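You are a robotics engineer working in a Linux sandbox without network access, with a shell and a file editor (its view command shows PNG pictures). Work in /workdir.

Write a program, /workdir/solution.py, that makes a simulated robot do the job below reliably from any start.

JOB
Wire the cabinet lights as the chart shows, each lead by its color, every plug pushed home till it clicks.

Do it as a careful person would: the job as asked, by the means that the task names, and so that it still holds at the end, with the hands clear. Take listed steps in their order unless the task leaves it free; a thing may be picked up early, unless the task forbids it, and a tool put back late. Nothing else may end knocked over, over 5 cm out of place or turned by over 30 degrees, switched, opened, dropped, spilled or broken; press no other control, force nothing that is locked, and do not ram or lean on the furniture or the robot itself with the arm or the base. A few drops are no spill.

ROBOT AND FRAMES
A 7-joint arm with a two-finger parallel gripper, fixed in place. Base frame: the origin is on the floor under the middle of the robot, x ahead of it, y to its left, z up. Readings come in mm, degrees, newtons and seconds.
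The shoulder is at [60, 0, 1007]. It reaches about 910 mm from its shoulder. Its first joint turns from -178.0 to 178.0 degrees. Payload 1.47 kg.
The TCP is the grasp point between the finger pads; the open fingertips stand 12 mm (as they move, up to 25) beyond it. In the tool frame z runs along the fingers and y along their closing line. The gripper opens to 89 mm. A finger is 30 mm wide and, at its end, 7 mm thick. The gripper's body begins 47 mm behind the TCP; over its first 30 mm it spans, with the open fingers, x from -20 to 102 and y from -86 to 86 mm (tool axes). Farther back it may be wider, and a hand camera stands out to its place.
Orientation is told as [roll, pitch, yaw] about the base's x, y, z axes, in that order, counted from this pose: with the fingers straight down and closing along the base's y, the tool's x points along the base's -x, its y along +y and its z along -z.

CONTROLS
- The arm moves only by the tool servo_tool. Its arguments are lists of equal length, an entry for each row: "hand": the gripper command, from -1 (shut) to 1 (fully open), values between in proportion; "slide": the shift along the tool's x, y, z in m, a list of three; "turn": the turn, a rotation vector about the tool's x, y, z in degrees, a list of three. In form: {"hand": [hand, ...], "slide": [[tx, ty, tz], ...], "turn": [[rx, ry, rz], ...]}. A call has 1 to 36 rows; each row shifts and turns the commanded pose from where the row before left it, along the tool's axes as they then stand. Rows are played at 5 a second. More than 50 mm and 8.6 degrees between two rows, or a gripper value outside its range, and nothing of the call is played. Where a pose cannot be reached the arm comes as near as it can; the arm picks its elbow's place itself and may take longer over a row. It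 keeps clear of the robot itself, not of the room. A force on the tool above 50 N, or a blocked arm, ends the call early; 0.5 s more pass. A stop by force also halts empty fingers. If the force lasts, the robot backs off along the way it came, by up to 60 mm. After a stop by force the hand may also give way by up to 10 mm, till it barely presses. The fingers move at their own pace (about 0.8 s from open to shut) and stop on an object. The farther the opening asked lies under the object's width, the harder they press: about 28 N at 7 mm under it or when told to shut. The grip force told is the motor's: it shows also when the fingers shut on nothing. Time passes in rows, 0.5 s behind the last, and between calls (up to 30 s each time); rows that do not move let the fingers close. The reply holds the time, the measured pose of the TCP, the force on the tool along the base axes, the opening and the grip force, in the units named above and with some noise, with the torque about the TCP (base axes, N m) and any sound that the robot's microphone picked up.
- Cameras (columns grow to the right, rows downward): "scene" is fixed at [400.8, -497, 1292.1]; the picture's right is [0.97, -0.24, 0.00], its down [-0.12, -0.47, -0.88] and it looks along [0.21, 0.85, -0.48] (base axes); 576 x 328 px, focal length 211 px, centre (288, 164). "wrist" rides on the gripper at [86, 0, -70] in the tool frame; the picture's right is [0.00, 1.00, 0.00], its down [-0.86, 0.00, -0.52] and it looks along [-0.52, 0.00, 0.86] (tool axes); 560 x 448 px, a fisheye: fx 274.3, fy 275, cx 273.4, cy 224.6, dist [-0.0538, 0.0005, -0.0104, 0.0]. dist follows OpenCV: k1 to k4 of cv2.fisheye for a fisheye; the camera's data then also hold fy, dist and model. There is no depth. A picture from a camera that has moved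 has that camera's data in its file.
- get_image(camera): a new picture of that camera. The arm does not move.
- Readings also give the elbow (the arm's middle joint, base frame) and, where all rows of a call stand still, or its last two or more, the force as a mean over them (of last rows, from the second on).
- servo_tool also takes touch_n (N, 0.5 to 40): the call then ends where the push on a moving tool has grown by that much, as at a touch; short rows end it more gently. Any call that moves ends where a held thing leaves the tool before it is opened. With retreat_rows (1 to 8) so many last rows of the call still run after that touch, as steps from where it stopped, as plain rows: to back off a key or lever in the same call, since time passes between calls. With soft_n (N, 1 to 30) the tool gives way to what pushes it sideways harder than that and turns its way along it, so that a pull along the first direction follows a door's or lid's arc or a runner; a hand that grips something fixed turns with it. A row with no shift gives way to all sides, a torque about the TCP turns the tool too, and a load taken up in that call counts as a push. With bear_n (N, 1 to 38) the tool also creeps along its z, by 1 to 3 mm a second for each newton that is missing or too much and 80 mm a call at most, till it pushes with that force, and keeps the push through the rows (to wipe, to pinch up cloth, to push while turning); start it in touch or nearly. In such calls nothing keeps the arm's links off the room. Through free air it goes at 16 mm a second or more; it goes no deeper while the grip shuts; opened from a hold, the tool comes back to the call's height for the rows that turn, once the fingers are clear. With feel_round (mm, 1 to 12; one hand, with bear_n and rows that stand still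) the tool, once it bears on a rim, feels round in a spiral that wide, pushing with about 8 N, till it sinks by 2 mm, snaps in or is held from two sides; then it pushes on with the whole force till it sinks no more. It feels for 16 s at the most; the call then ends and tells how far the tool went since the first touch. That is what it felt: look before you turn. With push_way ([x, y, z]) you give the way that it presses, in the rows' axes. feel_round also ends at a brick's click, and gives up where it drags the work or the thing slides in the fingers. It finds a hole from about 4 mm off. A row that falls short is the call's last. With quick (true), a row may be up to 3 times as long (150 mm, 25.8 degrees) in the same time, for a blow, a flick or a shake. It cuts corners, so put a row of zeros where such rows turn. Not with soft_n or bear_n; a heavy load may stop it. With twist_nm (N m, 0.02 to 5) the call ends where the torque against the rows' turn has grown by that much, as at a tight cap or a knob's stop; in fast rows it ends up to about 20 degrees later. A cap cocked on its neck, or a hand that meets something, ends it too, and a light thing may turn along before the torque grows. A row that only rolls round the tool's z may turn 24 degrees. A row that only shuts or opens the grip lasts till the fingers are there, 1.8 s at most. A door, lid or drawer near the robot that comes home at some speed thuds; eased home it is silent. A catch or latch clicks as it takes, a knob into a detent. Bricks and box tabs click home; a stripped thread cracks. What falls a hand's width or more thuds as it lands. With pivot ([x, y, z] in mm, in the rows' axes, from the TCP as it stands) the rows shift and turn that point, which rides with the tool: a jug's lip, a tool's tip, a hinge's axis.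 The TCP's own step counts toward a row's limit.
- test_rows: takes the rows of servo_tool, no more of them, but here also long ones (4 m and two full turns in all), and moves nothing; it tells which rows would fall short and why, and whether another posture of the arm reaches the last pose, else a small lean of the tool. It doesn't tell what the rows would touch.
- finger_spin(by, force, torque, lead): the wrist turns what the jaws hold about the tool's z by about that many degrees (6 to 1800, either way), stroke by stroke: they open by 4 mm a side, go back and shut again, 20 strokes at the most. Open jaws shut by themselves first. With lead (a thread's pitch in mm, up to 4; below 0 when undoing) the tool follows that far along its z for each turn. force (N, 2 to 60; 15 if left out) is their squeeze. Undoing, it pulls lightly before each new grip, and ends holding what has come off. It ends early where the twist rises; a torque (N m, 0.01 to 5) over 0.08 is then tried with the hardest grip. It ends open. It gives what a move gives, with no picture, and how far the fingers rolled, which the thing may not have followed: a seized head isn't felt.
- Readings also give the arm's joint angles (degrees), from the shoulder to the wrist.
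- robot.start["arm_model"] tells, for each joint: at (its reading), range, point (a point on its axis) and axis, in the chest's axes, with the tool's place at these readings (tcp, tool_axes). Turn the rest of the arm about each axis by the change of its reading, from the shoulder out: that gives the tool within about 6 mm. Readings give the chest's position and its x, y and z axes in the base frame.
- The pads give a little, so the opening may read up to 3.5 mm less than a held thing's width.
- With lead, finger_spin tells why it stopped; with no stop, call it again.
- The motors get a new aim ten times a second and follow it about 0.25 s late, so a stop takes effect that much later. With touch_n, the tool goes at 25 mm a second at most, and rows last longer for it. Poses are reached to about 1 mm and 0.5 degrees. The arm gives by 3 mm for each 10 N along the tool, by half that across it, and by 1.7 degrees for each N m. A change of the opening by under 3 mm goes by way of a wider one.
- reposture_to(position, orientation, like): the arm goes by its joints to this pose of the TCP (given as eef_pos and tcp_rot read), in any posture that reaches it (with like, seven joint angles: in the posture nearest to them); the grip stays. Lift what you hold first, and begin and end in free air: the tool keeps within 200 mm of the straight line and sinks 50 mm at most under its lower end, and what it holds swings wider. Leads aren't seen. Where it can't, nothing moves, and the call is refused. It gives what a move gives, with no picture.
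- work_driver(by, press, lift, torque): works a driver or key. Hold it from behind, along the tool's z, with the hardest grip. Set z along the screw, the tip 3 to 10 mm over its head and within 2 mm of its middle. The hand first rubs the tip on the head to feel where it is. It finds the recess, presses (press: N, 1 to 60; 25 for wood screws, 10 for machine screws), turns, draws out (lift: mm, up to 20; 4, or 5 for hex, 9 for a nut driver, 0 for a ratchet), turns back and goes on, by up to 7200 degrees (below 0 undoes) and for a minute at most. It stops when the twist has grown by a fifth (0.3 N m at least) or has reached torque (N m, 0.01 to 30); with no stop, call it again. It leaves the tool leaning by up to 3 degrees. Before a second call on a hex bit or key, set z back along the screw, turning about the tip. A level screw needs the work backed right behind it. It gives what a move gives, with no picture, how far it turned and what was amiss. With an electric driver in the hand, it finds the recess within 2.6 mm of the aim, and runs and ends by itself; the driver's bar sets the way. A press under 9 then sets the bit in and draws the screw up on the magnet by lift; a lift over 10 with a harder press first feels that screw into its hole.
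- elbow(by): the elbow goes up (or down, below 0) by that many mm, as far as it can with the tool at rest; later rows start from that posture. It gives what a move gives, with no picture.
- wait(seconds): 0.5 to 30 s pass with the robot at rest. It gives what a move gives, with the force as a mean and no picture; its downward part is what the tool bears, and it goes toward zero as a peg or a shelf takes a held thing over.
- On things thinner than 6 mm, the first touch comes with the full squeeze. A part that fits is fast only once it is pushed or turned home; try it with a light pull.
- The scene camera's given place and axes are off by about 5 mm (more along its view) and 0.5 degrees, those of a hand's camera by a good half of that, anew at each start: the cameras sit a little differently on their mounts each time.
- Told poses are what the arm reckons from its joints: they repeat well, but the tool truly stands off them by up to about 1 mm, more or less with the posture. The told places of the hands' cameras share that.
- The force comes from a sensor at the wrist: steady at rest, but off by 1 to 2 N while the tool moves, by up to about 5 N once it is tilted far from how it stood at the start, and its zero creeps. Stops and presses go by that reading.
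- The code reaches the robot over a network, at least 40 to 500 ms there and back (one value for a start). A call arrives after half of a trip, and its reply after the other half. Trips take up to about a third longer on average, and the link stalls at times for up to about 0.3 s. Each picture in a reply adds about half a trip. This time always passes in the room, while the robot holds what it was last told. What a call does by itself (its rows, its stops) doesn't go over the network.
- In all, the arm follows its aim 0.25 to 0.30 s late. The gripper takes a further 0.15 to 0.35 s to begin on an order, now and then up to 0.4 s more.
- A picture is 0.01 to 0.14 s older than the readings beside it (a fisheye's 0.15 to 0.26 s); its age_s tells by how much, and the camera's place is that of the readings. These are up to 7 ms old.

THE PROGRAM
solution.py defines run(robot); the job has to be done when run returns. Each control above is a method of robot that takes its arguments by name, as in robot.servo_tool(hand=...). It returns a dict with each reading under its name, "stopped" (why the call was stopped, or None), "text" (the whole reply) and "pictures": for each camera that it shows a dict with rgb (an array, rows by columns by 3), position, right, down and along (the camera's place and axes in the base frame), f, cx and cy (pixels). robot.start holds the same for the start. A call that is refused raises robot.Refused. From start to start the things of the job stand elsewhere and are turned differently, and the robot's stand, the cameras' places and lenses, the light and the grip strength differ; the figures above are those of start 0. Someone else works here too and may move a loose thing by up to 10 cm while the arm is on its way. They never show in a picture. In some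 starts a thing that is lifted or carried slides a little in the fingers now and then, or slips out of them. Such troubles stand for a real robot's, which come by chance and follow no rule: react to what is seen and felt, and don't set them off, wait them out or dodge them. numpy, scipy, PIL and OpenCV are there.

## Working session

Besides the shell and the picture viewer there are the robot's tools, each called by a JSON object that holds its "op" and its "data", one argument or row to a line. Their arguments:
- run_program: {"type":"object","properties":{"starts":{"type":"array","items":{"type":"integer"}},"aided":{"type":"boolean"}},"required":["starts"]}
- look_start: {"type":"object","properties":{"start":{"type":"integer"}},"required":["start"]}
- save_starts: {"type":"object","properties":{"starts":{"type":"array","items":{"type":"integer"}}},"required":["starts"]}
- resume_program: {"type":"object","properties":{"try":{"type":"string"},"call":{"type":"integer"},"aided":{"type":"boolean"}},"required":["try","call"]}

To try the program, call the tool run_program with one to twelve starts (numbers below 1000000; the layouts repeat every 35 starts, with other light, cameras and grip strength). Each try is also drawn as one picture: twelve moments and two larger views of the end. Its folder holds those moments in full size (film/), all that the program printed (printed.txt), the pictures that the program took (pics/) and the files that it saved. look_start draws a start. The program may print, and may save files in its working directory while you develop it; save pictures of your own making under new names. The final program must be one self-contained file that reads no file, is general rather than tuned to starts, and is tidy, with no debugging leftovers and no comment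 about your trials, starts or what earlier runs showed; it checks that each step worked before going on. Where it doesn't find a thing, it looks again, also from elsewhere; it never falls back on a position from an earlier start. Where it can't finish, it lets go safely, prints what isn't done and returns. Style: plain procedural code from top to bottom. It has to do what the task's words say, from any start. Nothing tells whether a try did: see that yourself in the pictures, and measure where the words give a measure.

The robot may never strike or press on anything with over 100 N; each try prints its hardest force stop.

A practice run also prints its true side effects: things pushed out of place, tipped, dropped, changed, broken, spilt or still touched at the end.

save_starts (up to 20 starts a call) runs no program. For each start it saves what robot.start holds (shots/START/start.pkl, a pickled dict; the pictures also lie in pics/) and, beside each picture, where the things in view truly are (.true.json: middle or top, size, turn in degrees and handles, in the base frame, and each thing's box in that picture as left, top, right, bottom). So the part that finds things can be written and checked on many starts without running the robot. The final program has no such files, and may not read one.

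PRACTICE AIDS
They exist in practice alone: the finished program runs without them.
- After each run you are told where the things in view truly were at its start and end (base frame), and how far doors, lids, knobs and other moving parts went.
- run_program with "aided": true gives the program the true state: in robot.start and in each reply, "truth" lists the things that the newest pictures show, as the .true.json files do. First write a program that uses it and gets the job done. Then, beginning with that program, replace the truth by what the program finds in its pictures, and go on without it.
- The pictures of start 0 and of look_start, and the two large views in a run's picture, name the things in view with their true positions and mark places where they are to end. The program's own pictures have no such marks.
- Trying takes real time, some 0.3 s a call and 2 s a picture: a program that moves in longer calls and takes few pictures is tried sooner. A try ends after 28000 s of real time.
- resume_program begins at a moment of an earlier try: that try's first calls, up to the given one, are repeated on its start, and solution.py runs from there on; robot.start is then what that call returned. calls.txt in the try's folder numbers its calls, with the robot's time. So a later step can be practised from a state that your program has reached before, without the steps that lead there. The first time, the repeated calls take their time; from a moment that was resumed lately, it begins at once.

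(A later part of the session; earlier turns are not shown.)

```bash
cd /workdir && cat dev/p4_plugs.py dev/p5_arm.py
```

```text
# ---------------------------------------------------------------- finding plugs

def color_labels(rgb, paleness=1.0):
    """For each pixel the number of the lead colour that it shows (from 1, else 0), and if it is wood."""
    soft = cv2.GaussianBlur(rgb.astype(np.float32), (0, 0), 0.6)
    hue, saturation, value = cv2.split(cv2.cvtColor(soft, cv2.COLOR_RGB2HSV))
    hue = (hue + 60) % 360 - 60
    labels = np.zeros(hue.shape, np.uint8)
    wood = (hue > 10) & (hue < 40) & (saturation > 0.17)
    for number, (low, high, least) in enumerate(COLORS.values(), 1):
        labels[(hue > low) & (hue < high) & (saturation > least / paleness) & (saturation * value > 11)] = number
    # Where green blurs into wood, a thin yellow fringe shows.
    green, yellow = ((labels == label_of(color)).astype(np.uint8) for color in ("green", "yellow"))
    labels[cv2.dilate(green, disc(5)) * yellow > cv2.morphologyEx(yellow, cv2.MORPH_OPEN, disc(3))] = 0
    return labels, wood


def label_of(color):
    return list(COLORS).index(color) + 1


def hidden_by_gripper(view, mount, opening):
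    """Pixels that may show the gripper or the rim of the lens, not the room."""
    in_tool = mounted(dict(view, **CAMERA_IN_TOOL), mount)
    rows, columns = np.indices(view["rgb"].shape[:2])
    sight = rays(in_tool, np.stack([columns, rows], axis=-1))
    step = sight / np.maximum(-sight[..., :1], 1e-3)
    near, far = (in_tool["eye"] + step * (in_tool["eye"][0] - x) for x in (15, -15))
    tip = 14 if opening > 80 else 26
    fingers = (near[..., 2] < tip) & (np.abs(far[..., 1]) > opening / 2 - 1)
    return fingers | (near[..., 2] < -30) | (sight @ in_tool["axes"][:, 2] < 0.5)


def plug_axes(heading, pitch=0.0):
    """Rows: along the plug toward its pin, to its left, and up."""
    return Rotation.from_euler("yz", [-pitch, heading], degrees=True).as_matrix().T


def box_gap(eye, sight, centre, axes, half):
    """By how much lines of sight miss a box; below 0 where they pass through it."""
    o, d = axes @ (eye - centre), sight @ axes.T
    return np.max([(np.abs(o[i] * d[:, j] - o[j] * d[:, i]) - half[i] * np.abs(d[:, j])
                    - half[j] * np.abs(d[:, i])) / (np.hypot(d[:, i], d[:, j]) + 1e-9)
                   for i, j in ((0, 1), (0, 2), (1, 2))], axis=0)


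def plug_outline(patch, pose):
    """How far each pixel of a patch is covered by a plug at pose (x, y, z, heading, pitch)."""
    centre, axes = pose[:3], plug_axes(*pose[3:])
    body = np.array([PLUG_LENGTH, PLUG_WIDTH, PLUG_WIDTH]) / 2 - 1.2
    gap = np.min([box_gap(patch.eye, patch.sight, centre, axes, body) - 1.2,
                  box_gap(patch.eye, patch.sight, centre - 18 * axes[0], axes, [4, 1, 1]) - 2.0,
                  box_gap(patch.eye, patch.sight, centre - 30 * axes[0], axes, [9, 1, 1]) - 1.0], axis=0)
    return 0.5 - 0.5 * np.tanh(gap / patch.pixel)


def plug_patch(view, color, centre):
    """The pixels round a point that can tell about a plug of this colour."""
    distance = np.linalg.norm(centre - view["eye"])
    middle = project(view, centre)
    rows, columns = np.indices(view["labels"].shape)
    near = np.hypot(columns - middle[0], rows - middle[1]) < 30 * view["f"] / distance
    own = view["labels"] == label_of(color)
    covered = cv2.dilate((view["labels"] * ~own).astype(np.uint8), disc(3)) > 0
    use = near & ~view["hidden"] & (own | ~covered)
    return SimpleNamespace(eye=view["eye"], sight=rays(view, np.stack([columns[use], rows[use]], -1)),
                           own=own[use].astype(float), wood=view["wood"][use], pixel=distance / view["f"])


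def plug_match(patch, pose):
    """The share that a plug's outline and its colour have in common."""
    outline = plug_outline(patch, pose)
    return np.minimum(outline, patch.own).sum() / (np.maximum(outline, patch.own).sum() + 1e-9)


def fit_plug(views, color, centre):
    """Fit a plug's outline near a point; None if no plug of this colour shows there."""
    patches = [plug_patch(view, color, centre) for view in views]
    if any(p.own.sum() * p.pixel ** 2 < 100 or p.wood.mean() < 0.15 for p in patches):
        return None

    def errors(pose, blur=1.0):
        misses = [plug_outline(SimpleNamespace(**dict(vars(p), pixel=p.pixel * blur)), pose) - p.own
                  for p in patches]
        stiffness = 0.6 if len(patches) > 1 else 6.0
        return np.concatenate(misses + [[stiffness * (pose[2] - centre[2]), 0.4 * stiffness * pose[4]]])

    starts = [np.append(centre, [heading, 0.0]) for heading in range(0, 360, 15)]
    first = min(starts, key=lambda pose: np.sum(errors(pose, 2.0) ** 2))
    fits = []
    for pose in (first, first + [0, 0, 0, 180, 0]):
        for blur in (2.5, 1.0):
            fit = least_squares(errors, pose, args=(blur,), x_scale=[1, 1, 1, 4, 4], max_nfev=12)
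            pose = fit.x
        fits.append(fit)
    pose = min(fits, key=lambda fit: fit.cost).x
    match = min(plug_match(patch, pose) for patch in patches)
    if match < 0.5:
        return None
    return SimpleNamespace(color=color, centre=pose[:3], heading=pose[3], pitch=pose[4], match=match)


def board_gap(bench, points):
    """How far points lie in front of the board or beside it; below 0 where they are over it."""
    u, v, _ = np.moveaxis(in_bench(bench, points), -1, 0)
    return np.max([BOARD_FRONT - v, BOARD_LEFT - u, u - BOARD_RIGHT], axis=0)


def on_free_bench(bench, point, border):
    u, v, _ = in_bench(bench, point)
    return min(u - BENCH_LEFT, BENCH_RIGHT - u, v - BENCH_FRONT, BENCH_BACK - v, board_gap(bench, point)) > border


def plugs_in_view(view, bench):
    """The plugs that this view shows lying on the bench."""
    cell = 1.5
    us = in_bench(bench, view["eye"])[0] + np.arange(-300, 300, cell)
    grid = on_bench(bench, us, np.arange(BENCH_FRONT, BENCH_BACK, cell)[:, None], PLUG_WIDTH / 2)
    labels = sample(view, view["labels"] * ~view["hidden"], grid) * (board_gap(bench, grid) > 0)
    plugs = []
    for color in COLORS:
        mask = cv2.morphologyEx((labels == label_of(color)).astype(np.uint8), cv2.MORPH_CLOSE, disc(3))
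        blobs = cv2.morphologyEx(mask, cv2.MORPH_OPEN, disc(7))
        count, parts, stats, _ = cv2.connectedComponentsWithStats(cv2.dilate(blobs, disc(5)))
        for k in range(1, count):
            if stats[k, cv2.CC_STAT_AREA] * cell ** 2 < 2200:
                plugs.append(fit_plug([view], color, grid[parts == k].mean(axis=0)))
    return [plug for plug in plugs if plug and on_free_bench(bench, plug.centre, 5)]


def gap_at_socket(view, bench, color, u):
    """How far the plug in a socket stands off the device's face; None if none of this colour is in it."""
    home = on_bench(bench, u, -PLUG_LENGTH / 2, SOCKET_HEIGHT)
    patch = plug_patch(view, color, home)
    gaps = np.arange(-3, PIN[color], 0.25)
    matches = [plug_match(patch, np.append(home - gap * bench.axes[1], [bench.heading, 0])) for gap in gaps]
    note("gap", color, u, gaps[np.argmax(matches)], max(matches))  #DBG
    return gaps[np.argmax(matches)] if max(matches) > 0.5 else None


# ---------------------------------------------------------------- cables and the chart

def labels_at(views, points):
    """The lead colours at a grid of points, each as the nearest view that has it in sight shows it."""
    labels = [sample(view, view["labels"], points) for view in views]
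    distances = [np.linalg.norm(points - view["eye"], axis=-1) + 1000 * out_of_sight(view, points)
                 for view in views]
    return np.take_along_axis(np.array(labels), np.argmin(distances, axis=0)[None], axis=0)[0]


def out_of_sight(view, points):
    return sample(view, view["hidden"].astype(np.uint8), points, outside=1) > 0


def follow_cable(views, bench, plug):
    """Points on a plug's cable, from the plug on: how far along each is, its place, its heading."""
    step, turns = 6.0, np.arange(-40, 41, 5)
    point = np.append(plug.centre[:2], bench.origin[2] + 3) - 22 * plug_axes(plug.heading)[0]
    heading, course = plug.heading, []
    for length in np.arange(22 + step, 0.6 * LEAD_LENGTH, step):
        backward = -np.array([plug_axes(heading + turn)[0] for turn in turns])
        labels = labels_at(views, point + backward[:, None] * np.arange(2, 22, 2)[:, None])
        own = labels == label_of(plug.color)
        if not own.any():
            break
        best = np.argmax(own.sum(axis=1) + 0.5 * (~own & (labels > 0)).sum(axis=1) - np.abs(turns) / 30)
        point, heading = point + step * backward[best], heading + turns[best]
        course.append((length, point, heading))
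    return course


def in_the_way(views, bench, color, centre, heading, lowest):
    """Whether the board, or a cable or plug above that height, is where the fingers would come down."""
    axes = plug_axes(heading)
    along, across, up = np.meshgrid(np.arange(-24, 15, 1.5), np.arange(-19.5, 20, 1.5), np.arange(lowest, 40, 2))
    foot = np.append(centre[:2], bench.origin[2])
    points = (foot + np.stack([along, across, up], axis=-1) @ axes).reshape(len(along), -1, 3)
    if board_gap(bench, points).min() < -2:
        return True
    filled, seen = np.ones(points.shape[:2], bool), 0
    for view in views:
        labels = sample(view, cv2.dilate(view["labels"], disc(3)), points)
        sight = (points - view["eye"]).reshape(-1, 3)
        sight /= np.linalg.norm(sight, axis=1, keepdims=True)
        itself = box_gap(view["eye"], sight, foot + 7 * UP - 15 * axes[0], axes, [32, 11, 10]) < 0
        unseen = out_of_sight(view, points)
        filled &= unseen | (labels > 0) & ~(itself.reshape(labels.shape) & (labels == label_of(color)))
        seen = seen + ~unseen
    low = up.reshape(filled.shape) < PLUG_WIDTH
    return np.sum(filled & (seen + low > 1)) > 12


def chart_colors(view, bench):
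    """The colours of the chart's lines where they meet its sockets, from left to right; else None."""
    us, zs = np.arange(-400.0, 400.0), np.arange(260.0)[:, None]
    pixels = sample(view, view["rgb"], on_bench(bench, us, 220, zs)).reshape(-1, 3)
    white = np.median(pixels[pixels.min(axis=1) >= np.percentile(pixels.min(axis=1), 75)], axis=0)
    balanced = view["rgb"] * (220 / np.maximum(white, 1))
    sheet = cv2.morphologyEx((balanced.min(axis=2) > 150).astype(np.uint8), cv2.MORPH_CLOSE, disc(15))
    labels = color_labels(balanced, paleness=1.7)[0] * sheet * ~view["hidden"]
    votes = Counter()
    for slope in np.arange(-0.24, 0.25, 0.03):
        for row in sample(view, labels, on_bench(bench, us, 220, zs + slope * us)):
            runs = [(label, len(list(run))) for label, run in groupby(row.tolist()) if label]
            lines = tuple(label for label, _ in runs)
            if sorted(lines) == sorted(2 * list(map(label_of, COLORS))) and all(n < 20 for _, n in runs):
                votes[lines] += 1
    note("chart", votes.most_common(3))  #DBG
    for lines, count in votes.most_common(1):
        if count > max(10, 0.8 * sum(votes.values())):
            return tuple(list(COLORS)[label - 1] for label in lines)
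    return None


# ---------------------------------------------------------------- moving the arm

def wrap(angle):
    return (angle + 180) % 360 - 180


def tool_axes(heading, lean=0.0):
    """Fingers down with the camera behind them as seen along heading, the tips leaning forward."""
    return Rotation.from_euler("yz", [-lean, heading], degrees=True).as_matrix() @ FINGERS_DOWN


def measured_pose(reply):
    turn = Rotation.from_euler("xyz", reply["tcp_rot"], degrees=True).as_matrix()
    return np.array(reply["eef_pos"], float), turn @ FINGERS_DOWN


def shifted(pose, shift):
    return pose[0] + shift, pose[1]


def rows_through(pose, goals, step):
    """Slides and turns that lead from a pose through the given ones, in straight lines."""
    slides, turns = [], []
    for goal in goals:
        shift = goal[0] - pose[0]
        turn = Rotation.from_matrix(pose[1].T @ goal[1]).as_rotvec(degrees=True)
        count = int(np.ceil(max(1, np.linalg.norm(shift) / step, np.linalg.norm(turn) / 8)))
        for k in range(count):
            axes = pose[1] @ Rotation.from_rotvec(turn * k / count, degrees=True).as_matrix()
            slides.append((axes.T @ shift / count / 1000).tolist())
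            turns.append((turn / count).tolist())
        pose = goal
    return slides, turns


def move(arm, *goals, step=45.0, opening=None, rest=0, **options):
    """Go through poses (position, axes), then stand for rest rows; False if it ends on the way.

    Rows count from the commanded pose, arm.pose; the readings in free air keep it from drifting.
    """
    if opening is not None:
        arm.hand = 2 * opening / FULL_OPENING - 1
    slides, turns = rows_through(arm.pose, goals, step)
    slides, turns = slides + [[0, 0, 0]] * rest, turns + [[0, 0, 0]] * rest
    for first in range(0, len(slides), 36):
        part = slice(first, first + 36)
        arm.reply = arm.robot.servo_tool(hand=[arm.hand] * len(slides[part]), slide=slides[part],
                                         turn=turns[part], **options)
        arm.clicked |= any(sound in str(arm.reply.get("heard")) for sound in ("click", "snap"))
        if arm.reply["stopped"] or "out of reach" in arm.reply["text"] or "bear_n" in options:
            arm.pose = measured_pose(arm.reply)
            return False
    arm.pose = goals[-1] if goals else arm.pose
    if np.linalg.norm(arm.reply["wrist_force"]) < 2:
        position, axes = measured_pose(arm.reply)
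        arm.pose = (arm.pose[0] + position) / 2, Rotation.from_matrix([arm.pose[1], axes]).mean().as_matrix()
    return True


def lean_to_reach(position, heading):
    """The least forward lean with which the hand gets to a place; None if it is out of reach."""
    for lean in (3, 9, 15, 21):
        along = tool_axes(heading, lean)[:, 2]
        flange = position - WRIST_BEHIND * along - SHOULDER
        outward = flange - along * (flange @ along)
        if np.linalg.norm(flange - WRIST_INWARD * outward / np.linalg.norm(outward)) < WRIST_REACH:
            return lean
    return None


def bearing(position):
    return np.degrees(np.arctan2(position[1] - SHOULDER[1], position[0] - SHOULDER[0]))


def wrist_side(arm):
    """The last joint can't pass its stop, which it meets where the hand heads straight outward.

    On side +1 the hand can head to the right of that, on side -1 to the left of it.
    """
    return 1 if arm.reply["joint angles"][6] < 0 else -1


def wrist_margin(position, heading, side):
    """How far the hand's heading lies on the good side of the stop; the elbow makes up a little."""
    return (side * (bearing(position) - heading) + 90) % 360 - 90


def outward_pose(arm, position, lean=0.0):
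    heading = bearing(position) - 12 * wrist_side(arm)
    return position, tool_axes(heading, max(lean, lean_to_reach(position, heading) or 24))


def travel(arm, goal, **options):
    """Go to a pose in free air, turning the hand the way round that keeps the wrist off its stop."""
    side, ends = wrist_side(arm), (arm.pose, goal)
    margins = [wrist_margin(position, np.degrees(np.arctan2(-axes[0, 1], axes[1, 1])), side)
               for position, axes in ends]
    middle = (arm.pose[0] + goal[0]) / 2
    detour = [(middle, tool_axes(bearing(middle) - side * np.mean(margins)))] if np.ptp(margins) > 110 else []
    return move(arm, *detour, goal, **options)


def rewind(arm, side):
    """With an empty hand, in free air: raise the elbow and wind the last joint to this side of its stop."""
    heading = bearing(arm.pose[0])
    position = SHOULDER + 440 * plug_axes(heading)[0] + max(-75, arm.pose[0][2] - SHOULDER[2]) * UP
    travel(arm, outward_pose(arm, position))
    try:
        arm.reply = arm.robot.reposture_to(position=position.tolist(), orientation=[0, 0, heading - 20 * side],
                                           like=[heading, 5, 0, 105, 0, 60, -side * 160])
    except arm.robot.Refused:
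        note("REFUSED")  #DBG
        return
    arm.pose = measured_pose(arm.reply)


def look(arm, pose, opening=FULL_OPENING):
    """A wrist picture from a pose, with the camera's true place and the lead colours that it shows."""
    travel(arm, pose, opening=opening, rest=2)
    view = mounted(arm.robot.get_image(camera="wrist")["pictures"]["wrist"], arm.mount)
    view["labels"], view["wood"] = color_labels(view["rgb"])
    view["hidden"] = hidden_by_gripper(view, arm.mount, arm.reply["gripper_width"])
    return view


def look_down_on(arm, point, opening=FULL_OPENING):
    return look(arm, outward_pose(arm, point + 25 * plug_axes(bearing(point))[0] + 100 * UP), opening)
```

```bash
cd /workdir && cat dev/p6_main.py; cat dev/dbg.py
```

```text
# ---------------------------------------------------------------- looking round

def find_bench(arm):
    """Look round for the strip and measure it, and the camera's mount, from close by."""
    pictures = []
    for direction in (50, 25, 75, 0, 100, -25, -50, 125):
        pictures.append(look(arm, outward_pose(arm, SHOULDER + 470 * plug_axes(direction)[0] - 100 * UP, 18)))
        pictures[-1]["spots"] = dark_spots(pictures[-1])
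        if len(pictures) < 3:
            continue
        for guess in [strip for picture in pictures for strip in guess_strips(picture)[:2]]:
            bench, mount, seen = fit_strip(pictures, guess, arm.mount)
            if seen >= 6:
                for u in (-200, 0, 220):
                    pictures.append(look(arm, outward_pose(arm, on_bench(bench, u, -85, 90), 12)))
                    pictures[-1]["spots"] = dark_spots(pictures[-1])
                bench, arm.mount, seen = fit_strip(pictures, np.append(bench.origin, bench.heading), mount)
                note("strip", uv(bench.origin), bench.heading, arm.mount, seen)  #DBG
                return bench
    return None


def read_chart(arm, bench):
    """The colour of lead that the chart gives each socket, read till two views agree; else None."""
    readings = []
    for u, v, z in ((0, 0, 260), (-90, -20, 240), (90, -20, 270), (0, -100, 240), (-40, 30, 220)):
        view = look(arm, outward_pose(arm, on_bench(bench, u, v, z), 40))
        keep("chart", view)  #DBG
        colors = chart_colors(view, bench)
        if colors in readings:
            return dict(zip(SOCKETS, colors))
        if colors:
            readings.append(colors)
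    return dict(zip(SOCKETS, readings[0])) if len(readings) == 1 else None


def survey(arm, bench, shift, wanted):
    """Views of the bench in front of the strip, and the loose plugs in them, of each colour as many as wanted."""
    us = np.array([-220, 40, 300]) + shift[0]
    views, found = [], []
    for u in us if in_bench(bench, arm.pose[0])[0] < us[1] else us[::-1]:
        views.append(look(arm, outward_pose(arm, on_bench(bench, u, -140 + shift[1], 190))))
        keep("survey", views[-1])  #DBG
        found += [(plug.match - np.linalg.norm(plug.centre - views[-1]["eye"]) / 2000, plug)
                  for plug in plugs_in_view(views[-1], bench)]
    plugs = []
    for _, plug in sorted(found, key=lambda entry: -entry[0]):
        mates = [other for other in plugs if other.color == plug.color]
        if len(mates) < wanted[plug.color] and all(np.linalg.norm(mate.centre - plug.centre) > 15 for mate in mates):
            plugs.append(plug)
    note("survey", *[f"{p.color[0]}({in_bench(bench, p.centre)[0]:.0f},{in_bench(bench, p.centre)[1]:.0f},{wrap(p.heading - bench.heading):.0f},{p.match:.2f})" for p in sorted(plugs, key=lambda p: p.color)])  #DBG
    return views, sorted(plugs, key=lambda plug: in_bench(bench, plug.centre)[0])


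# ---------------------------------------------------------------- choosing the next plug

def burial(bench, job, other):
    """From 0 to 1: how surely this job's lead will come to lie on another plug, or close round it."""
    u, share = SOCKETS[job.socket], np.linspace(0, 1, 40)[:, None]
    place = in_bench(bench, other.centre)[:2]
    if job.last:
        span = SOCKETS[job.other_socket] - u
        depth = 0.58 * LEAD_LENGTH - 0.4 * abs(span)
        loop = np.hstack([u + span * (1 - np.cos(np.pi * share)) / 2, -depth * np.sin(np.pi * share) ** 0.7])
        gap = -cv2.pointPolygonTest(loop.astype(np.float32), place.tolist(), True)
    else:
        bend = in_bench(bench, job.plug.centre - 130 * plug_axes(job.plug.heading)[0])[:2]
        course = (1 - share) ** 2 * [u, -20] + 2 * share * (1 - share) * [u, -90] + share ** 2 * bend
        gap = np.linalg.norm(course - place, axis=1).min()
    return np.clip((45 - gap) / 25, 0, 1)


def job_margin(bench, job, side):
    return min(wrist_margin(job.plug.centre, job.plug.heading, side),
               wrist_margin(on_bench(bench, SOCKETS[job.socket], -20, 0), bench.heading, side))


def graspable(views, bench, plug):
    return (lean_to_reach(plug.centre + 60 * UP, plug.heading) is not None
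            and not in_the_way(views, bench, plug.color, plug.centre, plug.heading, 9))


def choose_job(arm, bench, wiring, seated, views, plugs, tries):
    """The plug and socket to do next: a free plug whose lead won't bury or drag other plugs."""
    pairs = {color: [name for name in SOCKETS if wiring[name] == color] for color in COLORS}
    jobs = []
    for color, pair in pairs.items():
        empty = [name for name in pair if name not in seated]
        loose = [plug for plug in plugs if plug.color == color]
        for k, plug in enumerate(loose):
            place = in_bench(bench, plug.centre)
            socket = empty[k] if len(empty) == len(loose) else min(empty, key=lambda n: abs(SOCKETS[n] - place[0]))
            other_socket = pair[1 - pair.index(socket)]
            job = SimpleNamespace(plug=plug, socket=socket, other_socket=other_socket, last=len(empty) == 1)
            mates = [mate.centre for mate in loose if mate is not plug]
            job.other_end = in_bench(bench, mates[0])[:2] if mates else np.array([SOCKETS[other_socket], -20])
            buries = sum(burial(bench, job, other) for other in plugs if other is not plug)
            drags = 0 if job.last else max(0, np.linalg.norm(job.other_end - [SOCKETS[socket], 0]) - 230) / 80
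            spans = any(SOCKETS[pair[0]] < SOCKETS[a] and SOCKETS[b] < SOCKETS[pair[1]] and not {a, b} <= seated
                        for a, b in pairs.values())
            job.cost = (buries + drags + 4 * spans + 1.5 * (not graspable(views, bench, plug)) + 0.5 * tries[socket]
                        + 0.2 * (job_margin(bench, job, wrist_side(arm)) < -10))
            jobs.append(job)
    note("jobs", *[f"{j.socket}:{j.cost:.1f}" for j in jobs])  #DBG
    return min(jobs, key=lambda job: job.cost, default=None)


# ---------------------------------------------------------------- handling plugs

def grip_at(lean):
    """How to hold a plug at its rear with this lean: its middle lies ahead of the TCP and below it."""
    c, s = np.cos(np.radians(lean)), np.sin(np.radians(lean))
    tip_height = max(1.5, 5.2 - lean / 4)
    return SimpleNamespace(lean=lean, ahead=FINGER_REACH * s + FINGER_HALF_WIDTH * c + 3.5 - PLUG_LENGTH / 2,
                           below=FINGER_REACH * c + FINGER_HALF_WIDTH * s + tip_height - PLUG_WIDTH / 2)


def holding_pose(centre, heading, grip):
    return centre - grip.ahead * plug_axes(heading)[0] + grip.below * UP, tool_axes(heading, grip.lean)


def socket_pose(bench, socket, grip, gap):
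    """The hand's pose with its plug in line with a socket, the plug's body gap short of the face."""
    centre = on_bench(bench, SOCKETS[socket], -gap - PLUG_LENGTH / 2, SOCKET_HEIGHT)
    return holding_pose(centre, bench.heading, grip)


def holds_plug(arm):
    return abs(arm.reply["gripper_width"] - PLUG_WIDTH) < 0.6 and arm.reply["gripper_force"] > 10


def let_go(arm, bench):
    """Ease off, open the fingers and rise clear of everything."""
    move(arm, measured_pose(arm.reply), step=5)
    move(arm, opening=PICK_OPENING + 2, rest=2)
    height = in_bench(bench, arm.pose[0])[2]
    move(arm, shifted(arm.pose, max(10, CARRY_HEIGHT + 40 - height) * UP), step=20)


def pick_up(arm, bench, plug, first_view, lean):
    """Take a plug and lift it; gives the grip, or None with the hand empty."""
    grip = grip_at(lean)
    view = look(arm, shifted(holding_pose(plug.centre, plug.heading, grip), 45 * UP), PICK_OPENING)
    keep("hover", view)  #DBG
    plug = fit_plug([first_view, view], plug.color, plug.centre)
    if plug is None:
        return None
    note("plug", plug.color, in_bench(bench, plug.centre), wrap(plug.heading - bench.heading), plug.pitch, plug.match, "lean", lean)  #DBG
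    centre = np.append(plug.centre[:2], bench.origin[2] + PLUG_WIDTH / 2)
    pose = holding_pose(centre, plug.heading, grip)
    if move(arm, shifted(pose, 30 * UP), pose, step=5, touch_n=3):
        move(arm, opening=0, rest=2)
        grip.below = arm.reply["eef_pos"][2] - centre[2]
        lift = shifted(pose, (CARRY_HEIGHT - PLUG_WIDTH / 2) * UP)
        if holds_plug(arm) and move(arm, lift, step=5, touch_n=5) and holds_plug(arm):
            snapshot(arm, "held")  #DBG
            return grip
    note("PICK FAILED")  #DBG
    let_go(arm, bench)
    return None


def push_home(arm, bench, socket, grip):
    """Push the held plug in till it clicks, feeling for the hole if it meets the face; else draw it back."""
    arm.clicked = False
    move(arm, socket_pose(bench, socket, grip, -9), step=2, rest=1, touch_n=22)
    note("depth", in_bench(bench, measured_pose(arm.reply)[0]) - in_bench(bench, socket_pose(bench, socket, grip, 0)[0]), arm.clicked)  #DBG
    if not arm.clicked and holds_plug(arm):
        note("FEEL")  #DBG
        move(arm, rest=3, bear_n=22, feel_round=6, push_way=(arm.pose[1].T @ bench.axes[1]).tolist())
    if not arm.clicked:
        move(arm, socket_pose(bench, socket, grip, 30), step=5)
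    return arm.clicked


def plug_in(arm, bench, job, grip):
    """Carry the held plug over everything to its socket and push it home; False if that fails."""
    pin = PIN[job.plug.color]
    above = shifted(socket_pose(bench, job.socket, grip, pin + 16), (CARRY_HEIGHT - SOCKET_HEIGHT) * UP)
    before = socket_pose(bench, job.socket, grip, pin + 5)
    arrived = travel(arm, above, step=10, touch_n=5) and move(arm, before, step=5, touch_n=5)
    snapshot(arm, "before")  #DBG
    return arrived and holds_plug(arm) and push_home(arm, bench, job.socket, grip)


def lay_down(arm, bench, views, job, grip):
    """Put the held plug on a clear spot near its socket, with slack in its lead, pointing at the strip."""
    u = SOCKETS[job.socket]
    spots = [np.array([u + du, v]) for du in range(-160, 161, 20) for v in range(-170, -50, 20)]
    spots.sort(key=lambda s: np.linalg.norm(s - [u, -70]) + 3 * max(0, np.linalg.norm(s - job.other_end) - 210))
    centres = (on_bench(bench, *spot, PLUG_WIDTH / 2 + 1) for spot in spots)
    centre = next((c for c in centres if on_free_bench(bench, c, 45)
                   and not in_the_way(views, bench, job.plug.color, c, bench.heading, 2)), job.plug.centre)
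    side = wrist_side(arm)
    heading = bearing(centre) - side * max(-10, wrist_margin(centre, bench.heading, side))
    pose = holding_pose(centre, heading, grip)
    note("LAY DOWN", in_bench(bench, centre), wrap(heading - bench.heading))  #DBG
    lift = pose[0][2] + CARRY_HEIGHT - PLUG_WIDTH / 2
    move(arm, (np.append(arm.pose[0][:2], lift), arm.pose[1]), step=5, touch_n=5)
    if travel(arm, (np.append(pose[0][:2], lift), pose[1]), step=10, touch_n=5) or holds_plug(arm):
        move(arm, (np.append(arm.pose[0][:2], pose[0][2]), arm.pose[1]), step=5, touch_n=3)


def pull_free(arm, bench, views, plug):
    """Take a plug's cable where it lies open and draw the plug to there; False if it is nowhere open."""
    for length, point, heading in follow_cable(views, bench, plug):
        goal = point - length * plug_axes(heading)[0]
        if wrist_margin(point, heading, wrist_side(arm)) < -5:
            heading += 180
        if (length > 35 and on_free_bench(bench, point, 30) and lean_to_reach(point + 60 * UP, heading) == 3
                and not in_the_way(views, bench, plug.color, point, heading, 2)):
            break
    else:
        return False
    note("PULL FREE", plug.color, length, in_bench(bench, point), in_bench(bench, goal), wrap(heading - bench.heading))  #DBG
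    pose = point + (FINGER_REACH - 3) * UP, tool_axes(heading)
    travel(arm, shifted(pose, 70 * UP), opening=PICK_OPENING - 4)
    snapshot(arm, "cable")  #DBG
    if move(arm, shifted(pose, 6 * UP), step=5, touch_n=3):
        move(arm, shifted(pose, -3 * UP), step=1, touch_n=3)
    move(arm, opening=0, rest=2)
    if 1 < arm.reply["gripper_width"] < 8:
        move(arm, shifted(pose, 14 * UP), shifted(pose, goal - point + 14 * UP), step=5, touch_n=5)
    let_go(arm, bench)
    return True


def connect(arm, bench, views, job):
    """Work on one plug: free it, or turn it for the wrist, or plug it in; True once it is home."""
    view = look_down_on(arm, job.plug.centre, PICK_OPENING)
    keep("top", view)  #DBG
    job.plug = plug = fit_plug([view], job.plug.color, job.plug.centre)
    if plug is None:
        return False
    views = views + [view]
    if not graspable(views, bench, plug) and pull_free(arm, bench, views, plug):
        return False
    side = wrist_side(arm)
    margins = {s: job_margin(bench, job, s) for s in (side, -side)}
    direct = max(margins.values()) > LEAST_WRIST_MARGIN
    if not direct:
        margins = {s: wrist_margin(plug.centre, plug.heading, s) for s in margins}
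    note("job", plug.color, job.socket, side, margins, direct)  #DBG
    if margins[side] < min(-10, margins[-side]):
        rewind(arm, -side)
    mouth = on_bench(bench, SOCKETS[job.socket], -20, CARRY_HEIGHT)
    lean = max(lean_to_reach(plug.centre + 60 * UP, plug.heading) or 21, lean_to_reach(mouth, bench.heading) or 21)
    grip = pick_up(arm, bench, plug, view, lean)
    if grip is None:
        return False
    done = direct and plug_in(arm, bench, job, grip)
    if not done and arm.reply["gripper_width"] > 1:
        lay_down(arm, bench, views, job, grip)
    let_go(arm, bench)
    return done


def press_again(arm, bench, socket, gap):
    """Take a plug that stands out of its socket and push it home."""
    note("PRESS AGAIN", socket, gap)  #DBG
    mouth = on_bench(bench, SOCKETS[socket], -20, CARRY_HEIGHT)
    if wrist_margin(mouth, bench.heading, wrist_side(arm)) < -10:
        rewind(arm, -wrist_side(arm))
    grip = grip_at(lean_to_reach(mouth, bench.heading) or 21)
    pose = socket_pose(bench, socket, grip, gap)
    travel(arm, shifted(pose, 50 * UP), opening=PICK_OPENING + 2)
    if move(arm, pose, step=5, touch_n=3) and move(arm, opening=0, rest=2) and holds_plug(arm):
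        move(arm, socket_pose(bench, socket, grip, -9), step=2, rest=1, touch_n=22)
    let_go(arm, bench)


def look_at_socket(arm, bench, socket, color):
    """How far the plug of this colour stands out of a socket; None if no view shows it in there."""
    for aside in (0, 30, -30):
        view = look_down_on(arm, on_bench(bench, SOCKETS[socket] + aside, -25, SOCKET_HEIGHT))
        keep("inspect", view)  #DBG
        gap = gap_at_socket(view, bench, color, SOCKETS[socket])
        if gap is not None:
            return gap
    return None


def inspect(arm, bench, wiring):
    """The sockets whose plug is seen to be home; one that stands out is pushed home first."""
    seated = set()
    for socket, color in wiring.items():
        gap = look_at_socket(arm, bench, socket, color)
        if gap is not None and gap > MOST_GAP:
            press_again(arm, bench, socket, gap)
            gap = look_at_socket(arm, bench, socket, color)
        if gap is not None and gap <= MOST_GAP:
            seated.add(socket)
    return seated


# ---------------------------------------------------------------- the job

def run(robot):
    robot = recorded(robot)  #DBG
    arm = SimpleNamespace(robot=robot, reply=robot.start, pose=measured_pose(robot.start), hand=1.0,
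                          mount=np.zeros(6), clicked=False)
    rewind(arm, wrist_side(arm))
    bench = find_bench(arm)
    set_bench(bench)  #DBG
    wiring = bench and read_chart(arm, bench)
    if not wiring:
        print("Nothing is wired: the " + ("chart could not be read." if bench else "sockets were not found."))
        return

    seated, tries, setbacks = set(), Counter(), 0
    for _ in range(40):
        if setbacks or abs(arm.reply["joint angles"][2]) > 70:
            rewind(arm, wrist_side(arm))
        wanted = Counter(color for socket, color in wiring.items() if socket not in seated)
        views, plugs = survey(arm, bench, SURVEY_SHIFTS[setbacks % len(SURVEY_SHIFTS)], wanted)
        job = choose_job(arm, bench, wiring, seated, views, plugs, tries)
        if job and connect(arm, bench, views, job):
            seated.add(job.socket)
            setbacks = 0
        else:
            setbacks += 1
            tries.update([job.socket] if job else [])
        if len(seated) == len(SOCKETS) or setbacks in (5, 12):
            seated = inspect(arm, bench, wiring)
        if len(seated) == len(SOCKETS) or setbacks == 12:
            break

    survey(arm, bench, (0, 0), Counter(wiring.values()))  #DBG
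    travel(arm, outward_pose(arm, on_bench(bench, 0, -140, 200)), opening=FULL_OPENING)
    missing = [f"{wiring[socket]} in {socket}" for socket in SOCKETS if socket not in seated]
    print("Not plugged in: " + ", ".join(missing) if missing else "All eight plugs are home.")




import pickle as _pk, atexit as _ae
np.set_printoptions(suppress=True, precision=1, linewidth=200)
_D = SimpleNamespace(log=open("log.txt", "w"), bench=None, n=0, calls=0, truth=None)
def note(*a):
    print(f"[{_D.calls}]", *[round(float(x), 2) if isinstance(x, (float, np.floating)) else x for x in a], file=_D.log, flush=True)
def uv(p):
    return np.array([(p[0] - p[1]) / 2 ** .5, (p[0] + p[1]) / 2 ** .5, p[2]])
def set_bench(b):
    _D.bench = b
def keep(name, view):
    _D.n += 1
    v = {k: x for k, x in view.items() if k not in ("labels", "wood", "hidden", "rgb")}
    v["png"] = cv2.imencode(".png", view["rgb"])[1]
    with open("views.pkl", "ab") as f:
        _pk.dump(dict(name=name, view=v, bench=_D.bench and vars(_D.bench), truth=_D.truth, call=_D.calls, last=_D.last), f)
def recorded(robot):
    def wrapper(name):
        def call(**kw):
            r = getattr(robot, name)(**kw)
            _D.calls += 1
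            if "truth" in r: _D.truth = r["truth"]
            if "eef_pos" in r:
                _D.last = {k: x for k, x in r.items() if k not in ("pictures", "truth")}
                p = np.array(r["eef_pos"]); f = np.array(r["wrist_force"])
                if _D.bench: p = _D.bench.axes @ (p - _D.bench.origin); f = _D.bench.axes @ f
                extra = {k: x for k, x in r.items() if k not in ("text", "time_s", "eef_pos", "tcp_rot", "wrist_force", "moment", "gripper_width", "gripper_force", "joint angles", "elbow", "chest position", "chest axes", "truth", "pictures", "mean force") and "joints allow" not in k and not k.startswith("stopped in") and x}
                extra = {k[:12]: (x.replace("stopped in ", "")[:70] if isinstance(x, str) else x) for k, x in extra.items()}
                opts = {k: x for k, x in kw.items() if k not in ("hand", "slide", "turn", "push_way", "like", "position", "orientation")}
                j = r["joint angles"]
                note("  .", name[:5], len(kw.get("hand", [])), opts or "", f"t={r['time_s']}", p, r["tcp_rot"], "F", f, "w", r["gripper_width"], r["gripper_force"], "j", round(j[2]), round(j[6]), extra or "")
            return r
        return call
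    return SimpleNamespace(start=robot.start, Refused=robot.Refused, **{n: wrapper(n) for n in ("servo_tool", "get_image", "reposture_to", "test_rows", "wait", "elbow")})

def snapshot(arm, name):
    keep(name, mounted(arm.robot.get_image(camera="wrist")["pictures"]["wrist"], arm.mount))
```

```bash
cd /workdir && ls runs | tail -15; grep -n "green" runs/015_start86868/log.txt | head -20; awk -F'[][]' '$2>=88 && $2<=112' runs/015_start86868/log.txt | cut -c1-260
```

```text
013_start7375
013_start8426
013_start9478
015_start101010
015_start1068
015_start212121
015_start42424
015_start434343
015_start53535
015_start700025
015_start7375
015_start75757
015_start800028
015_start86868
015_start900008
60:[70] job green sensor OUT 1 {1: np.float64(-6.4881793099534235), -1: np.float64(-6.3329194191614135)} True
62:[72] plug green [ -50.1 -123.1    7.5] 2.66 -3.95 0.88 lean 3
79:[91] job green hub SENSOR 1 {1: np.float64(-6.042568762245281), -1: np.float64(-5.422361155786632)} True
81:[93] plug green [  76.8 -114.8    8.6] -23.69 -10.6 0.88 lean 3
185:[205] job green hub SENSOR -1 {-1: np.float64(5.429474068074526), 1: np.float64(-6.042568762245281)} True
187:[207] plug green [-20.9 -68.    5.7] -1.01 -3.38 0.88 lean 3
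201:[222] gap green -155.0 -0.5 0.87
205:[226] gap green -20.0 -0.5 0.86
[88]   . servo 8  t=168.7 [ 300.2 -140.4  190.1] [0.0, -3.3, -4.6] F [-0.   0.1  0.2] w 88.4 0.0 j 18 -161 
[89] survey b(266,-48,-9,0.82) b(397,-70,-12,0.80) g(77,-114,-23,0.84) r(-209,-111,35,0.86) y(41,-144,18,0.85)
[89] jobs hub POWER:0.2 hub SENSOR:0.0 hub BAR:2.7 hub SPOT:7.1 spot IN:4.2
[90]   . servo 8  t=172.2 [ 83.7 -90.4 107.9] [0.0, -3.1, 15.8] F [-0.2  0.1  0.1] w 21.6 0.0 j 24 -157 
[91] job green hub SENSOR 1 {1: np.float64(-6.042568762245281), -1: np.float64(-5.422361155786632)} True
[92]   . servo 4  t=174.7 [  74.6 -120.6   75.2] [-0.1, -3.0, 22.5] F [-0.   0.1  0.1] w 21.6 0.0 j 26 -163 
[93] plug green [  76.8 -114.8    8.6] -23.69 -10.6 0.88 lean 3
[94]   . servo 9 {'touch_n': 3} t=178.2 [  73.6 -121.    30. ] [0.0, -3.0, 21.4] F [-0.   0.3  0.2] w 21.6 0.1 j 23 -159 
[95]   . servo 2  t=180.1 [  73.6 -121.    30.2] [0.0, -3.0, 21.4] F [0.  0.  0.1] w 14.0 28.3 j 23 -159 
[96]   . servo 12 {'touch_n': 5} t=183.3 [  74.4 -120.5   87.9] [0.0, -3.0, 21.4] F [-0.1  0.1  0.2] w 14.0 28.1 j 26 -162 
[98]   . servo 12 {'touch_n': 5} t=189.3 [-19.6 -49.2  88.3] [-0.1, -3.0, 44.8] F [0.1 0.4 0.1] w 14.0 28.4 j 31 -172 
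[99]   . servo 7 {'touch_n': 5} t=191.5 [-19.5 -38.4  59.6] [-0.1, -3.0, 44.8] F [-0.1  0.2  0. ] w 14.0 28.0 j 30 -171 
[101]   . servo 15 {'touch_n': 22} t=195.3 [-19.2 -23.9  59.9] [0.2, -2.9, 44.8] F [ 0.2 -0.9  0. ] w 14.0 27.9 j 30 -171 {'stopped': 'row 12: the force on the tool changed by as much as was asked; the com'}
[101] depth [ 0.8 -4.1  0.7] False
[101] FEEL
[102]   . servo 3 {'bear_n': 22, 'feel_round': 6} t=212.5 [-17.9 -22.5  58.5] [3.6, -3.8, 44.5] F [ 3.5 -8.6 11.2] w 14.0 28.3 j 32 -174 {'the tool wen': [1.8, 0.0, -1.5]}
[103]   . servo 6  t=214.6 [-24.6 -49.8  51.5] [0.6, -2.3, 45.2] F [0.1 0.2 0.2] w 14.0 27.8 j 31 -171 
[103] LAY DOWN [-20. -70.   8.] 0.0
[104]   . servo 7 {'touch_n': 5} t=216.8 [-24.2 -50.   85.7] [0.6, -2.3, 45.2] F [-0.1 -0.1 -0.3] w 14.0 27.8 j 33 -172 
[105]   . servo 3 {'touch_n': 5} t=218.7 [-20.5 -76.4  87.5] [0.0, -2.7, 45.2] F [-0.   0.1  0.1] w 14.0 28.2 j 34 -172 
[106]   . servo 12 {'touch_n': 3} t=222.3 [-20.4 -76.1  29.5] [0.0, -2.7, 45.2] F [-0.1  0.3  0. ] w 14.0 27.9 j 31 -169 {'stopped': 'row 12: the force on the tool changed by as much as was asked; the com'}
[107]   . servo 1  t=223.4 [-20.4 -76.1  29.5] [0.0, -2.7, 45.2] F [-0.1 -0.  -0.3] w 14.0 27.8 j 31 -169 
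[108]   . servo 2  t=225.0 [-20.4 -76.1  29.6] [0.0, -2.7, 45.2] F [-0.   0.1 -0.1] w 24.0 0.0 j 31 -169 
[109]   . servo 4  t=226.6 [-20.3 -76.1 104.2] [0.0, -2.7, 45.2] F [0.  0.  0.3] w 24.0 0.0 j 36 -172 
[110]   . servo 4  t=228.4 [ -35.7 -205.4  192.3] [0.1, -3.1, 26.3] F [0.1 0.1 0.3] w 24.0 0.0 j 41 -172 
[111]   . repos 0  t=230.5 [ -35.6 -205.4  192.2] [0.1, 0.0, 18.6] F [0.3 0.1 0.1] w 24.0 0.0 j -12 -160 
[112]   . servo 5  t=232.4 [-150.  -189.4  189.9] [-0.1, -3.1, 40.7] F [-0.3  0.1  0.2] w 88.8 0.1 j -4 -167 
```

```bash
cd /workdir && cat dev/viz.py; cat dev/events.sh; cat dev/brief.sh; grep -h "depth" runs/015_*/log.txt | head -100
```

```text
import sys,pickle,cv2,numpy as np
from types import SimpleNamespace
sys.path.insert(0,'/workdir/tmp')
from mont import mont
exec(''.join(open('/workdir/dev/'+f).read() for f in ['p1_head.py','p2_cam.py','p3_strip.py','p4_plugs.py']))
def note(*a): pass
def bench_grid(bench,us,vs,z): return on_bench(bench,us,vs[:,None],z)
def views(run):
    out=[]
    with open(run+'/views.pkl','rb') as f:
        while True:
            try: d=pickle.load(f)
            except EOFError: return out
            d['view']['rgb']=cv2.imdecode(d['view']['png'],1); d['bench']=d['bench'] and SimpleNamespace(**d['bench']); out.append(d)
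def mosaic(ds,cell=1.6):
    g=bench_grid(ds[0]['bench'],np.arange(-400,520,cell),np.arange(40,-330,-cell),6.0)
    best=np.full(g.shape[:2],1e9);im=np.zeros(g.shape,'u1')
    for d in ds:
        v=d['view'];hid=hidden_by_gripper(v,np.zeros(6),d['last']['gripper_width'])
        px=project(v,g).astype('f4')
        c=cv2.remap(v['rgb'],px[...,0],px[...,1],cv2.INTER_LINEAR)
        dist=np.linalg.norm(g-v['eye'],axis=2)+1000.*sample(v,hid.astype('u1'),g,1)
        m=dist<best;best[m]=dist[m];im[m]=c[m]
    im=im[:,:,::-1].copy();cv2.putText(im,str(ds[0]['call']),(3,im.shape[0]-5),0,.6,(0,255,255),2);return im
def surveys(run):
    V=views(run);G=[];cur=[]
    for d in V+[dict(name='')]:
        if d['name']=='survey' and not (cur and d['call']-cur[-1]['call']>4): cur.append(d)
        else:
            if cur: G.append(cur)
            cur=[d] if d['name']=='survey' else []
    return G
if __name__=='__main__':
    mode=sys.argv[1]
    if mode=='s':
        G=surveys(sys.argv[2])
        if len(sys.argv)>3: G=[G[int(i)] for i in sys.argv[3].split(',')]
        cv2.imwrite('/workdir/tmp/show.png',mont([mosaic(g) for g in G],3))
    if mode=='e':
        ims=[]
        for r in sys.argv[2:]:
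            im=mosaic(surveys(r)[-1]);cv2.putText(im,r.split('start')[-1],(480,225),0,.7,(0,255,255),2);ims.append(im)
        cv2.imwrite('/workdir/tmp/show.png',mont(ims,3))
    if mode=='v':
        names=sys.argv[3].split(',');lo,hi=[int(x) for x in sys.argv[4].split(',')];x0,y0,x1,y1=[int(x) for x in sys.argv[5].split(',')];sc=float(sys.argv[6])
        ims=[]
        for d in views(sys.argv[2]):
            if (d['name'] in names or names==['all']) and lo<=d['call']<=hi:
                im=cv2.resize(d['view']['rgb'][y0:y1,x0:x1,::-1],None,fx=sc,fy=sc,interpolation=cv2.INTER_CUBIC);cv2.putText(im,f"{d['call']} {d['name']}",(3,15),0,.5,(0,255,255),1);ims.append(im)
        cv2.imwrite('/workdir/tmp/show.png',mont(ims,min(len(ims),max(1,1700//ims[0].shape[1]))))
#!/bin/bash
for r in "$@"; do echo "== $r j3 $(grep -o ' j -\?[0-9]* ' $r/log.txt | awk '{print $2}' | sort -n | sed -n '1p;$p' | xargs)"; /workdir/dev/brief.sh $r | grep -E "PULL|LAY|FEEL|PICK|PRESS|False|REFU|FAULT" | cut -c1-200; grep -h "out of reach" $r/log.txt | cut -c1-250; grep -h "stopped" $r/log.txt | grep -v "snap" | grep -v "w 1[78]\.. 0\.. " | cut -c1-230; done
#!/bin/bash
for r in "$@"; do echo "== $r"; grep -v "^\[[0-9]*\]   \. " $r/log.txt | sed 's/np.float64//g; s/\([0-9]\.[0-9]\)[0-9]\{5,\}/\1/g' | cut -c1-200 | awk '/ gap /{g=g" "$5"/"$6; next} {if(g){print "gaps",g; g=""} print}'; done
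[36] depth [ 0.6 -1.5 -0.6] True
[57] depth [0.4 0.8 0.2] True
[78] depth [ 0.3 -0.7  0. ] True
[99] depth [0.3 1.7 0.2] True
[120] depth [0.4 2.5 0. ] True
[141] depth [0.6 0.6 0. ] True
[164] depth [0.8 1.4 0.3] True
[185] depth [ 0.5  0.3 -0.4] True
[36] depth [-0.3 -1.3  0.2] True
[57] depth [-0.4  0.3 -0.2] True
[78] depth [-0.2  0.9  0.4] True
[99] depth [-0.5 -1.5 -0.4] True
[120] depth [-0.1 -0.7  0. ] True
[141] depth [-0.   1.  -0.1] True
[162] depth [-0.1  0.2  0.1] True
[183] depth [-0.3 -0.4  0.1] True
[36] depth [-0.1  0.3  0.4] True
[59] depth [ 0.3 -0.6  0.2] True
[82] depth [ 0.  -0.1  0.2] True
[103] depth [0.1 0.3 0.2] True
[124] depth [ 0.3 -0.6 -0.1] True
[185] depth [0.2 0.5 0.2] True
[206] depth [0.1 0.4 0.4] True
[227] depth [0.2 0.3 0.3] True
[36] depth [-0.2  0.3  0.4] True
[57] depth [-0.5  0.3  0.2] True
[78] depth [-0.5  1.   0.1] True
[99] depth [-0.6 -0.2  0.4] True
[122] depth [-0.3 -0.7  0.3] True
[145] depth [-0.3  0.1  0.6] True
[166] depth [-0.4  0.9  0.6] True
[206] depth [-0.4  1.2  0.6] True
[36] depth [-0.2  0.5 -0.2] True
[57] depth [-0.   0.6 -0.2] True
[78] depth [-0.   0.7 -1.6] True
[99] depth [-0.3  1.6 -1.3] True
[141] depth [-0.1 -2.6 -0.7] True
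[162] depth [ 0.2  0.6 -0.2] True
[223] depth [-0.   0.8 -0.5] True
[265] depth [-0.3  0.5 -0.4] True
[36] depth [ 0.3 -1.3  0. ] True
[57] depth [ 0.6 -0.3  0.3] True
[78] depth [0.6 0.5 0. ] True
[99] depth [0.4 0.5 0.1] True
[122] depth [1.  1.2 0. ] True
[143] depth [ 0.9 -0.1  0. ] True
[166] depth [0.6 0.1 0.2] True
[206] depth [ 0.7 -0.1 -0.2] True
[36] depth [-1.1 -0.4  0.1] True
[57] depth [-0.8  1.7  0. ] True
[80] depth [-0.5  0.1  0. ] True
[101] depth [-0.4  0.6 -0.1] True
[124] depth [-1.   0.5 -0.4] True
[147] depth [-0.7  1.  -0.1] True
[188] depth [-0.5  1.   0.3] True
[209] depth [-0.7  0.4  0.1] True
[36] depth [-1.  -0.1  0.3] True
[57] depth [-0.6  1.2  0.2] True
[80] depth [-0.5 -0.1  0.4] True
[101] depth [-0.4 -0.1  0.2] True
[122] depth [-0.6  0.8  0.2] True
[143] depth [-0.4  0.1 -0.1] True
[184] depth [-0.3  0.9  0.4] True
[205] depth [-0.7  1.4  0.5] True
[36] depth [ 0.1  0.1 -0.2] True
[59] depth [-0.2 -0.7 -0.4] True
[80] depth [0.  0.2 0.3] True
[101] depth [0.2 0.7 0.4] True
[122] depth [-0.1  0.   0. ] True
[145] depth [-0.3  1.   0.4] True
[166] depth [-0.3  1.7  0.6] True
[187] depth [-0.1  0.9  0.3] True
[36] depth [0.3 0.6 0. ] True
[59] depth [0.6 0.5 0.5] True
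[80] depth [ 0.5  0.1 -0.1] True
[101] depth [ 0.1 -0.2 -0.2] True
[122] depth [ 0.4 -1.6  0.1] False
[144] depth [ 0.5 -1.   0.2] True
[165] depth [ 0.9  0.5 -0.4] True
[186] depth [ 0.3  0.2 -0.2] True
[36] depth [ 0.9 -1.1 -0.1] True
[59] depth [ 0.8 -0.6  0. ] True
[80] depth [ 0.6 -0.2 -0.2] True
[101] depth [ 0.8 -4.1  0.7] False
[131] depth [1.  1.2 0.3] True
[152] depth [1.1 1.8 0. ] True
[173] depth [1.  0.  0.2] True
[194] depth [ 0.8 -0.4  0.1] True
[215] depth [0.8 2.1 0.1] True
[38] depth [ 0.9  0.7 -0.2] True
[59] depth [0.5 0.9 0.4] True
[80] depth [0.9 1.4 0.2] True
[101] depth [ 0.9 -0.4  0.6] True
[122] depth [ 0.7 -1.   0.4] True
[143] depth [0.9 1.  0.3] True
[164] depth [0.9 0.1 0. ] True
[185] depth [0.6 0.4 0. ] True
```

```bash
cd /workdir && python3 dev/viz.py v runs/015_start86868 top,hover,held,before 69,101 140,120,420,400 1.5 && grep -h "\] plug " runs/01[1235]_*/log.txt | sed 's/.*plug //; s/\[.*\]//' | awk '{print $1, $3}' | sort -k1,1 -k2,2n | awk '{a[$1]=a[$1]" "$2} END{for(k in a) print k, a[k]}'
```

```text
red  -9.96 -9.86 -9.73 -9.66 -9.61 -9.09 -8.91 -8.78 -8.76 -8.66 -8.61 -8.25 -7.99 -7.87 -7.84 -7.8 -7.49 -7.44 -7.18 -7.03 -6.98 -6.98 -6.88 -6.8 -6.67 -6.65 -6.37 -6.35 -6.22 -6.12 -6.1 -6.09 -5.9 -5.53 -5.42 -5.32 -4.83 -4.66 -4.66 -4.5 -4.4 -4.0 -3.94 -3.89 -3.85 -3.82 -3.79 -3.75 -3.75 -3.72 -3.32 -3.31 -3.3 -3.24 -3.14 -3.09 -2.78 -2.7 -2.59 -2.51 -2.34 -2.3 -1.96 -1.95 -1.79 -1.74 -1.61 -1.36 -1.18 -1.11 -1.06 -1.02 -0.97 -0.84 -0.57 -0.34 -0.32 -0.23 -0.21 -0.01 0.08 0.08 0.14 0.22 0.66 1.14 1.37 3.22
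yellow  -13.38 -12.53 -12.12 -10.91 -9.76 -8.52 -8.41 -7.94 -7.83 -7.59 -7.48 -7.46 -7.34 -7.2 -7.13 -7.13 -7.09 -7.07 -6.59 -6.48 -5.92 -5.87 -5.87 -5.43 -5.37 -5.28 -4.98 -4.66 -4.52 -4.41 -4.08 -4.05 -3.81 -3.54 -3.38 -3.35 -3.35 -3.32 -3.3 -3.25 -2.97 -2.67 -2.43 -2.38 -2.33 -2.17 -2.0 -1.91 -1.84 -1.83 -1.79 -1.71 -1.71 -1.69 -1.56 -1.56 -1.51 -1.51 -1.36 -1.32 -1.24 -1.22 -1.17 -1.11 -1.02 -0.83 -0.79 -0.59 -0.56 -0.53 -0.44 -0.43 -0.43 -0.4 -0.23 -0.23 -0.08 -0.08 0.02 0.03 0.18 0.34 0.44 0.78 0.86 0.96
green  -13.39 -12.13 -10.6 -10.57 -9.9 -9.51 -9.45 -9.39 -9.37 -9.36 -9.34 -9.2 -9.14 -8.76 -8.74 -8.45 -8.33 -7.95 -7.93 -7.79 -7.48 -7.15 -7.1 -6.86 -6.78 -6.65 -6.54 -6.3 -6.29 -6.14 -6.03 -5.99 -5.99 -5.95 -5.91 -5.9 -5.88 -5.79 -5.69 -5.59 -5.52 -5.48 -5.44 -5.39 -5.19 -5.07 -5.0 -4.8 -4.61 -4.55 -4.41 -4.3 -4.11 -4.04 -3.97 -3.95 -3.93 -3.65 -3.55 -3.51 -3.44 -3.39 -3.38 -3.1 -3.09 -3.08 -2.96 -2.94 -2.89 -2.66 -2.64 -2.58 -2.47 -2.45 -2.45 -2.3 -2.29 -2.06 -2.02 -2.01 -2.01 -1.39 -1.3 -1.29 -1.19 1.37 5.26
blue  -8.0 -7.93 -7.9 -7.65 -7.63 -7.54 -7.29 -7.16 -6.94 -6.76 -6.76 -6.66 -6.42 -6.37 -6.19 -6.13 -6.01 -5.96 -5.78 -5.7 -5.56 -5.5 -5.29 -5.2 -5.16 -5.0 -4.82 -4.78 -4.67 -4.53 -4.41 -4.36 -4.32 -4.28 -4.1 -4.01 -3.96 -3.93 -3.85 -3.78 -3.76 -3.71 -3.69 -3.67 -3.46 -3.44 -3.4 -3.38 -3.31 -3.2 -3.17 -3.17 -3.16 -3.08 -3.07 -3.01 -2.93 -2.51 -2.47 -2.46 -2.41 -2.28 -2.23 -2.13 -2.07 -2.02 -2.0 -1.96 -1.95 -1.93 -1.9 -1.73 -1.67 -1.58 -1.39 -1.09 -0.67 -0.46 -0.44 -0.1 -0.09 0.14 1.21 4.87 5.33
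```

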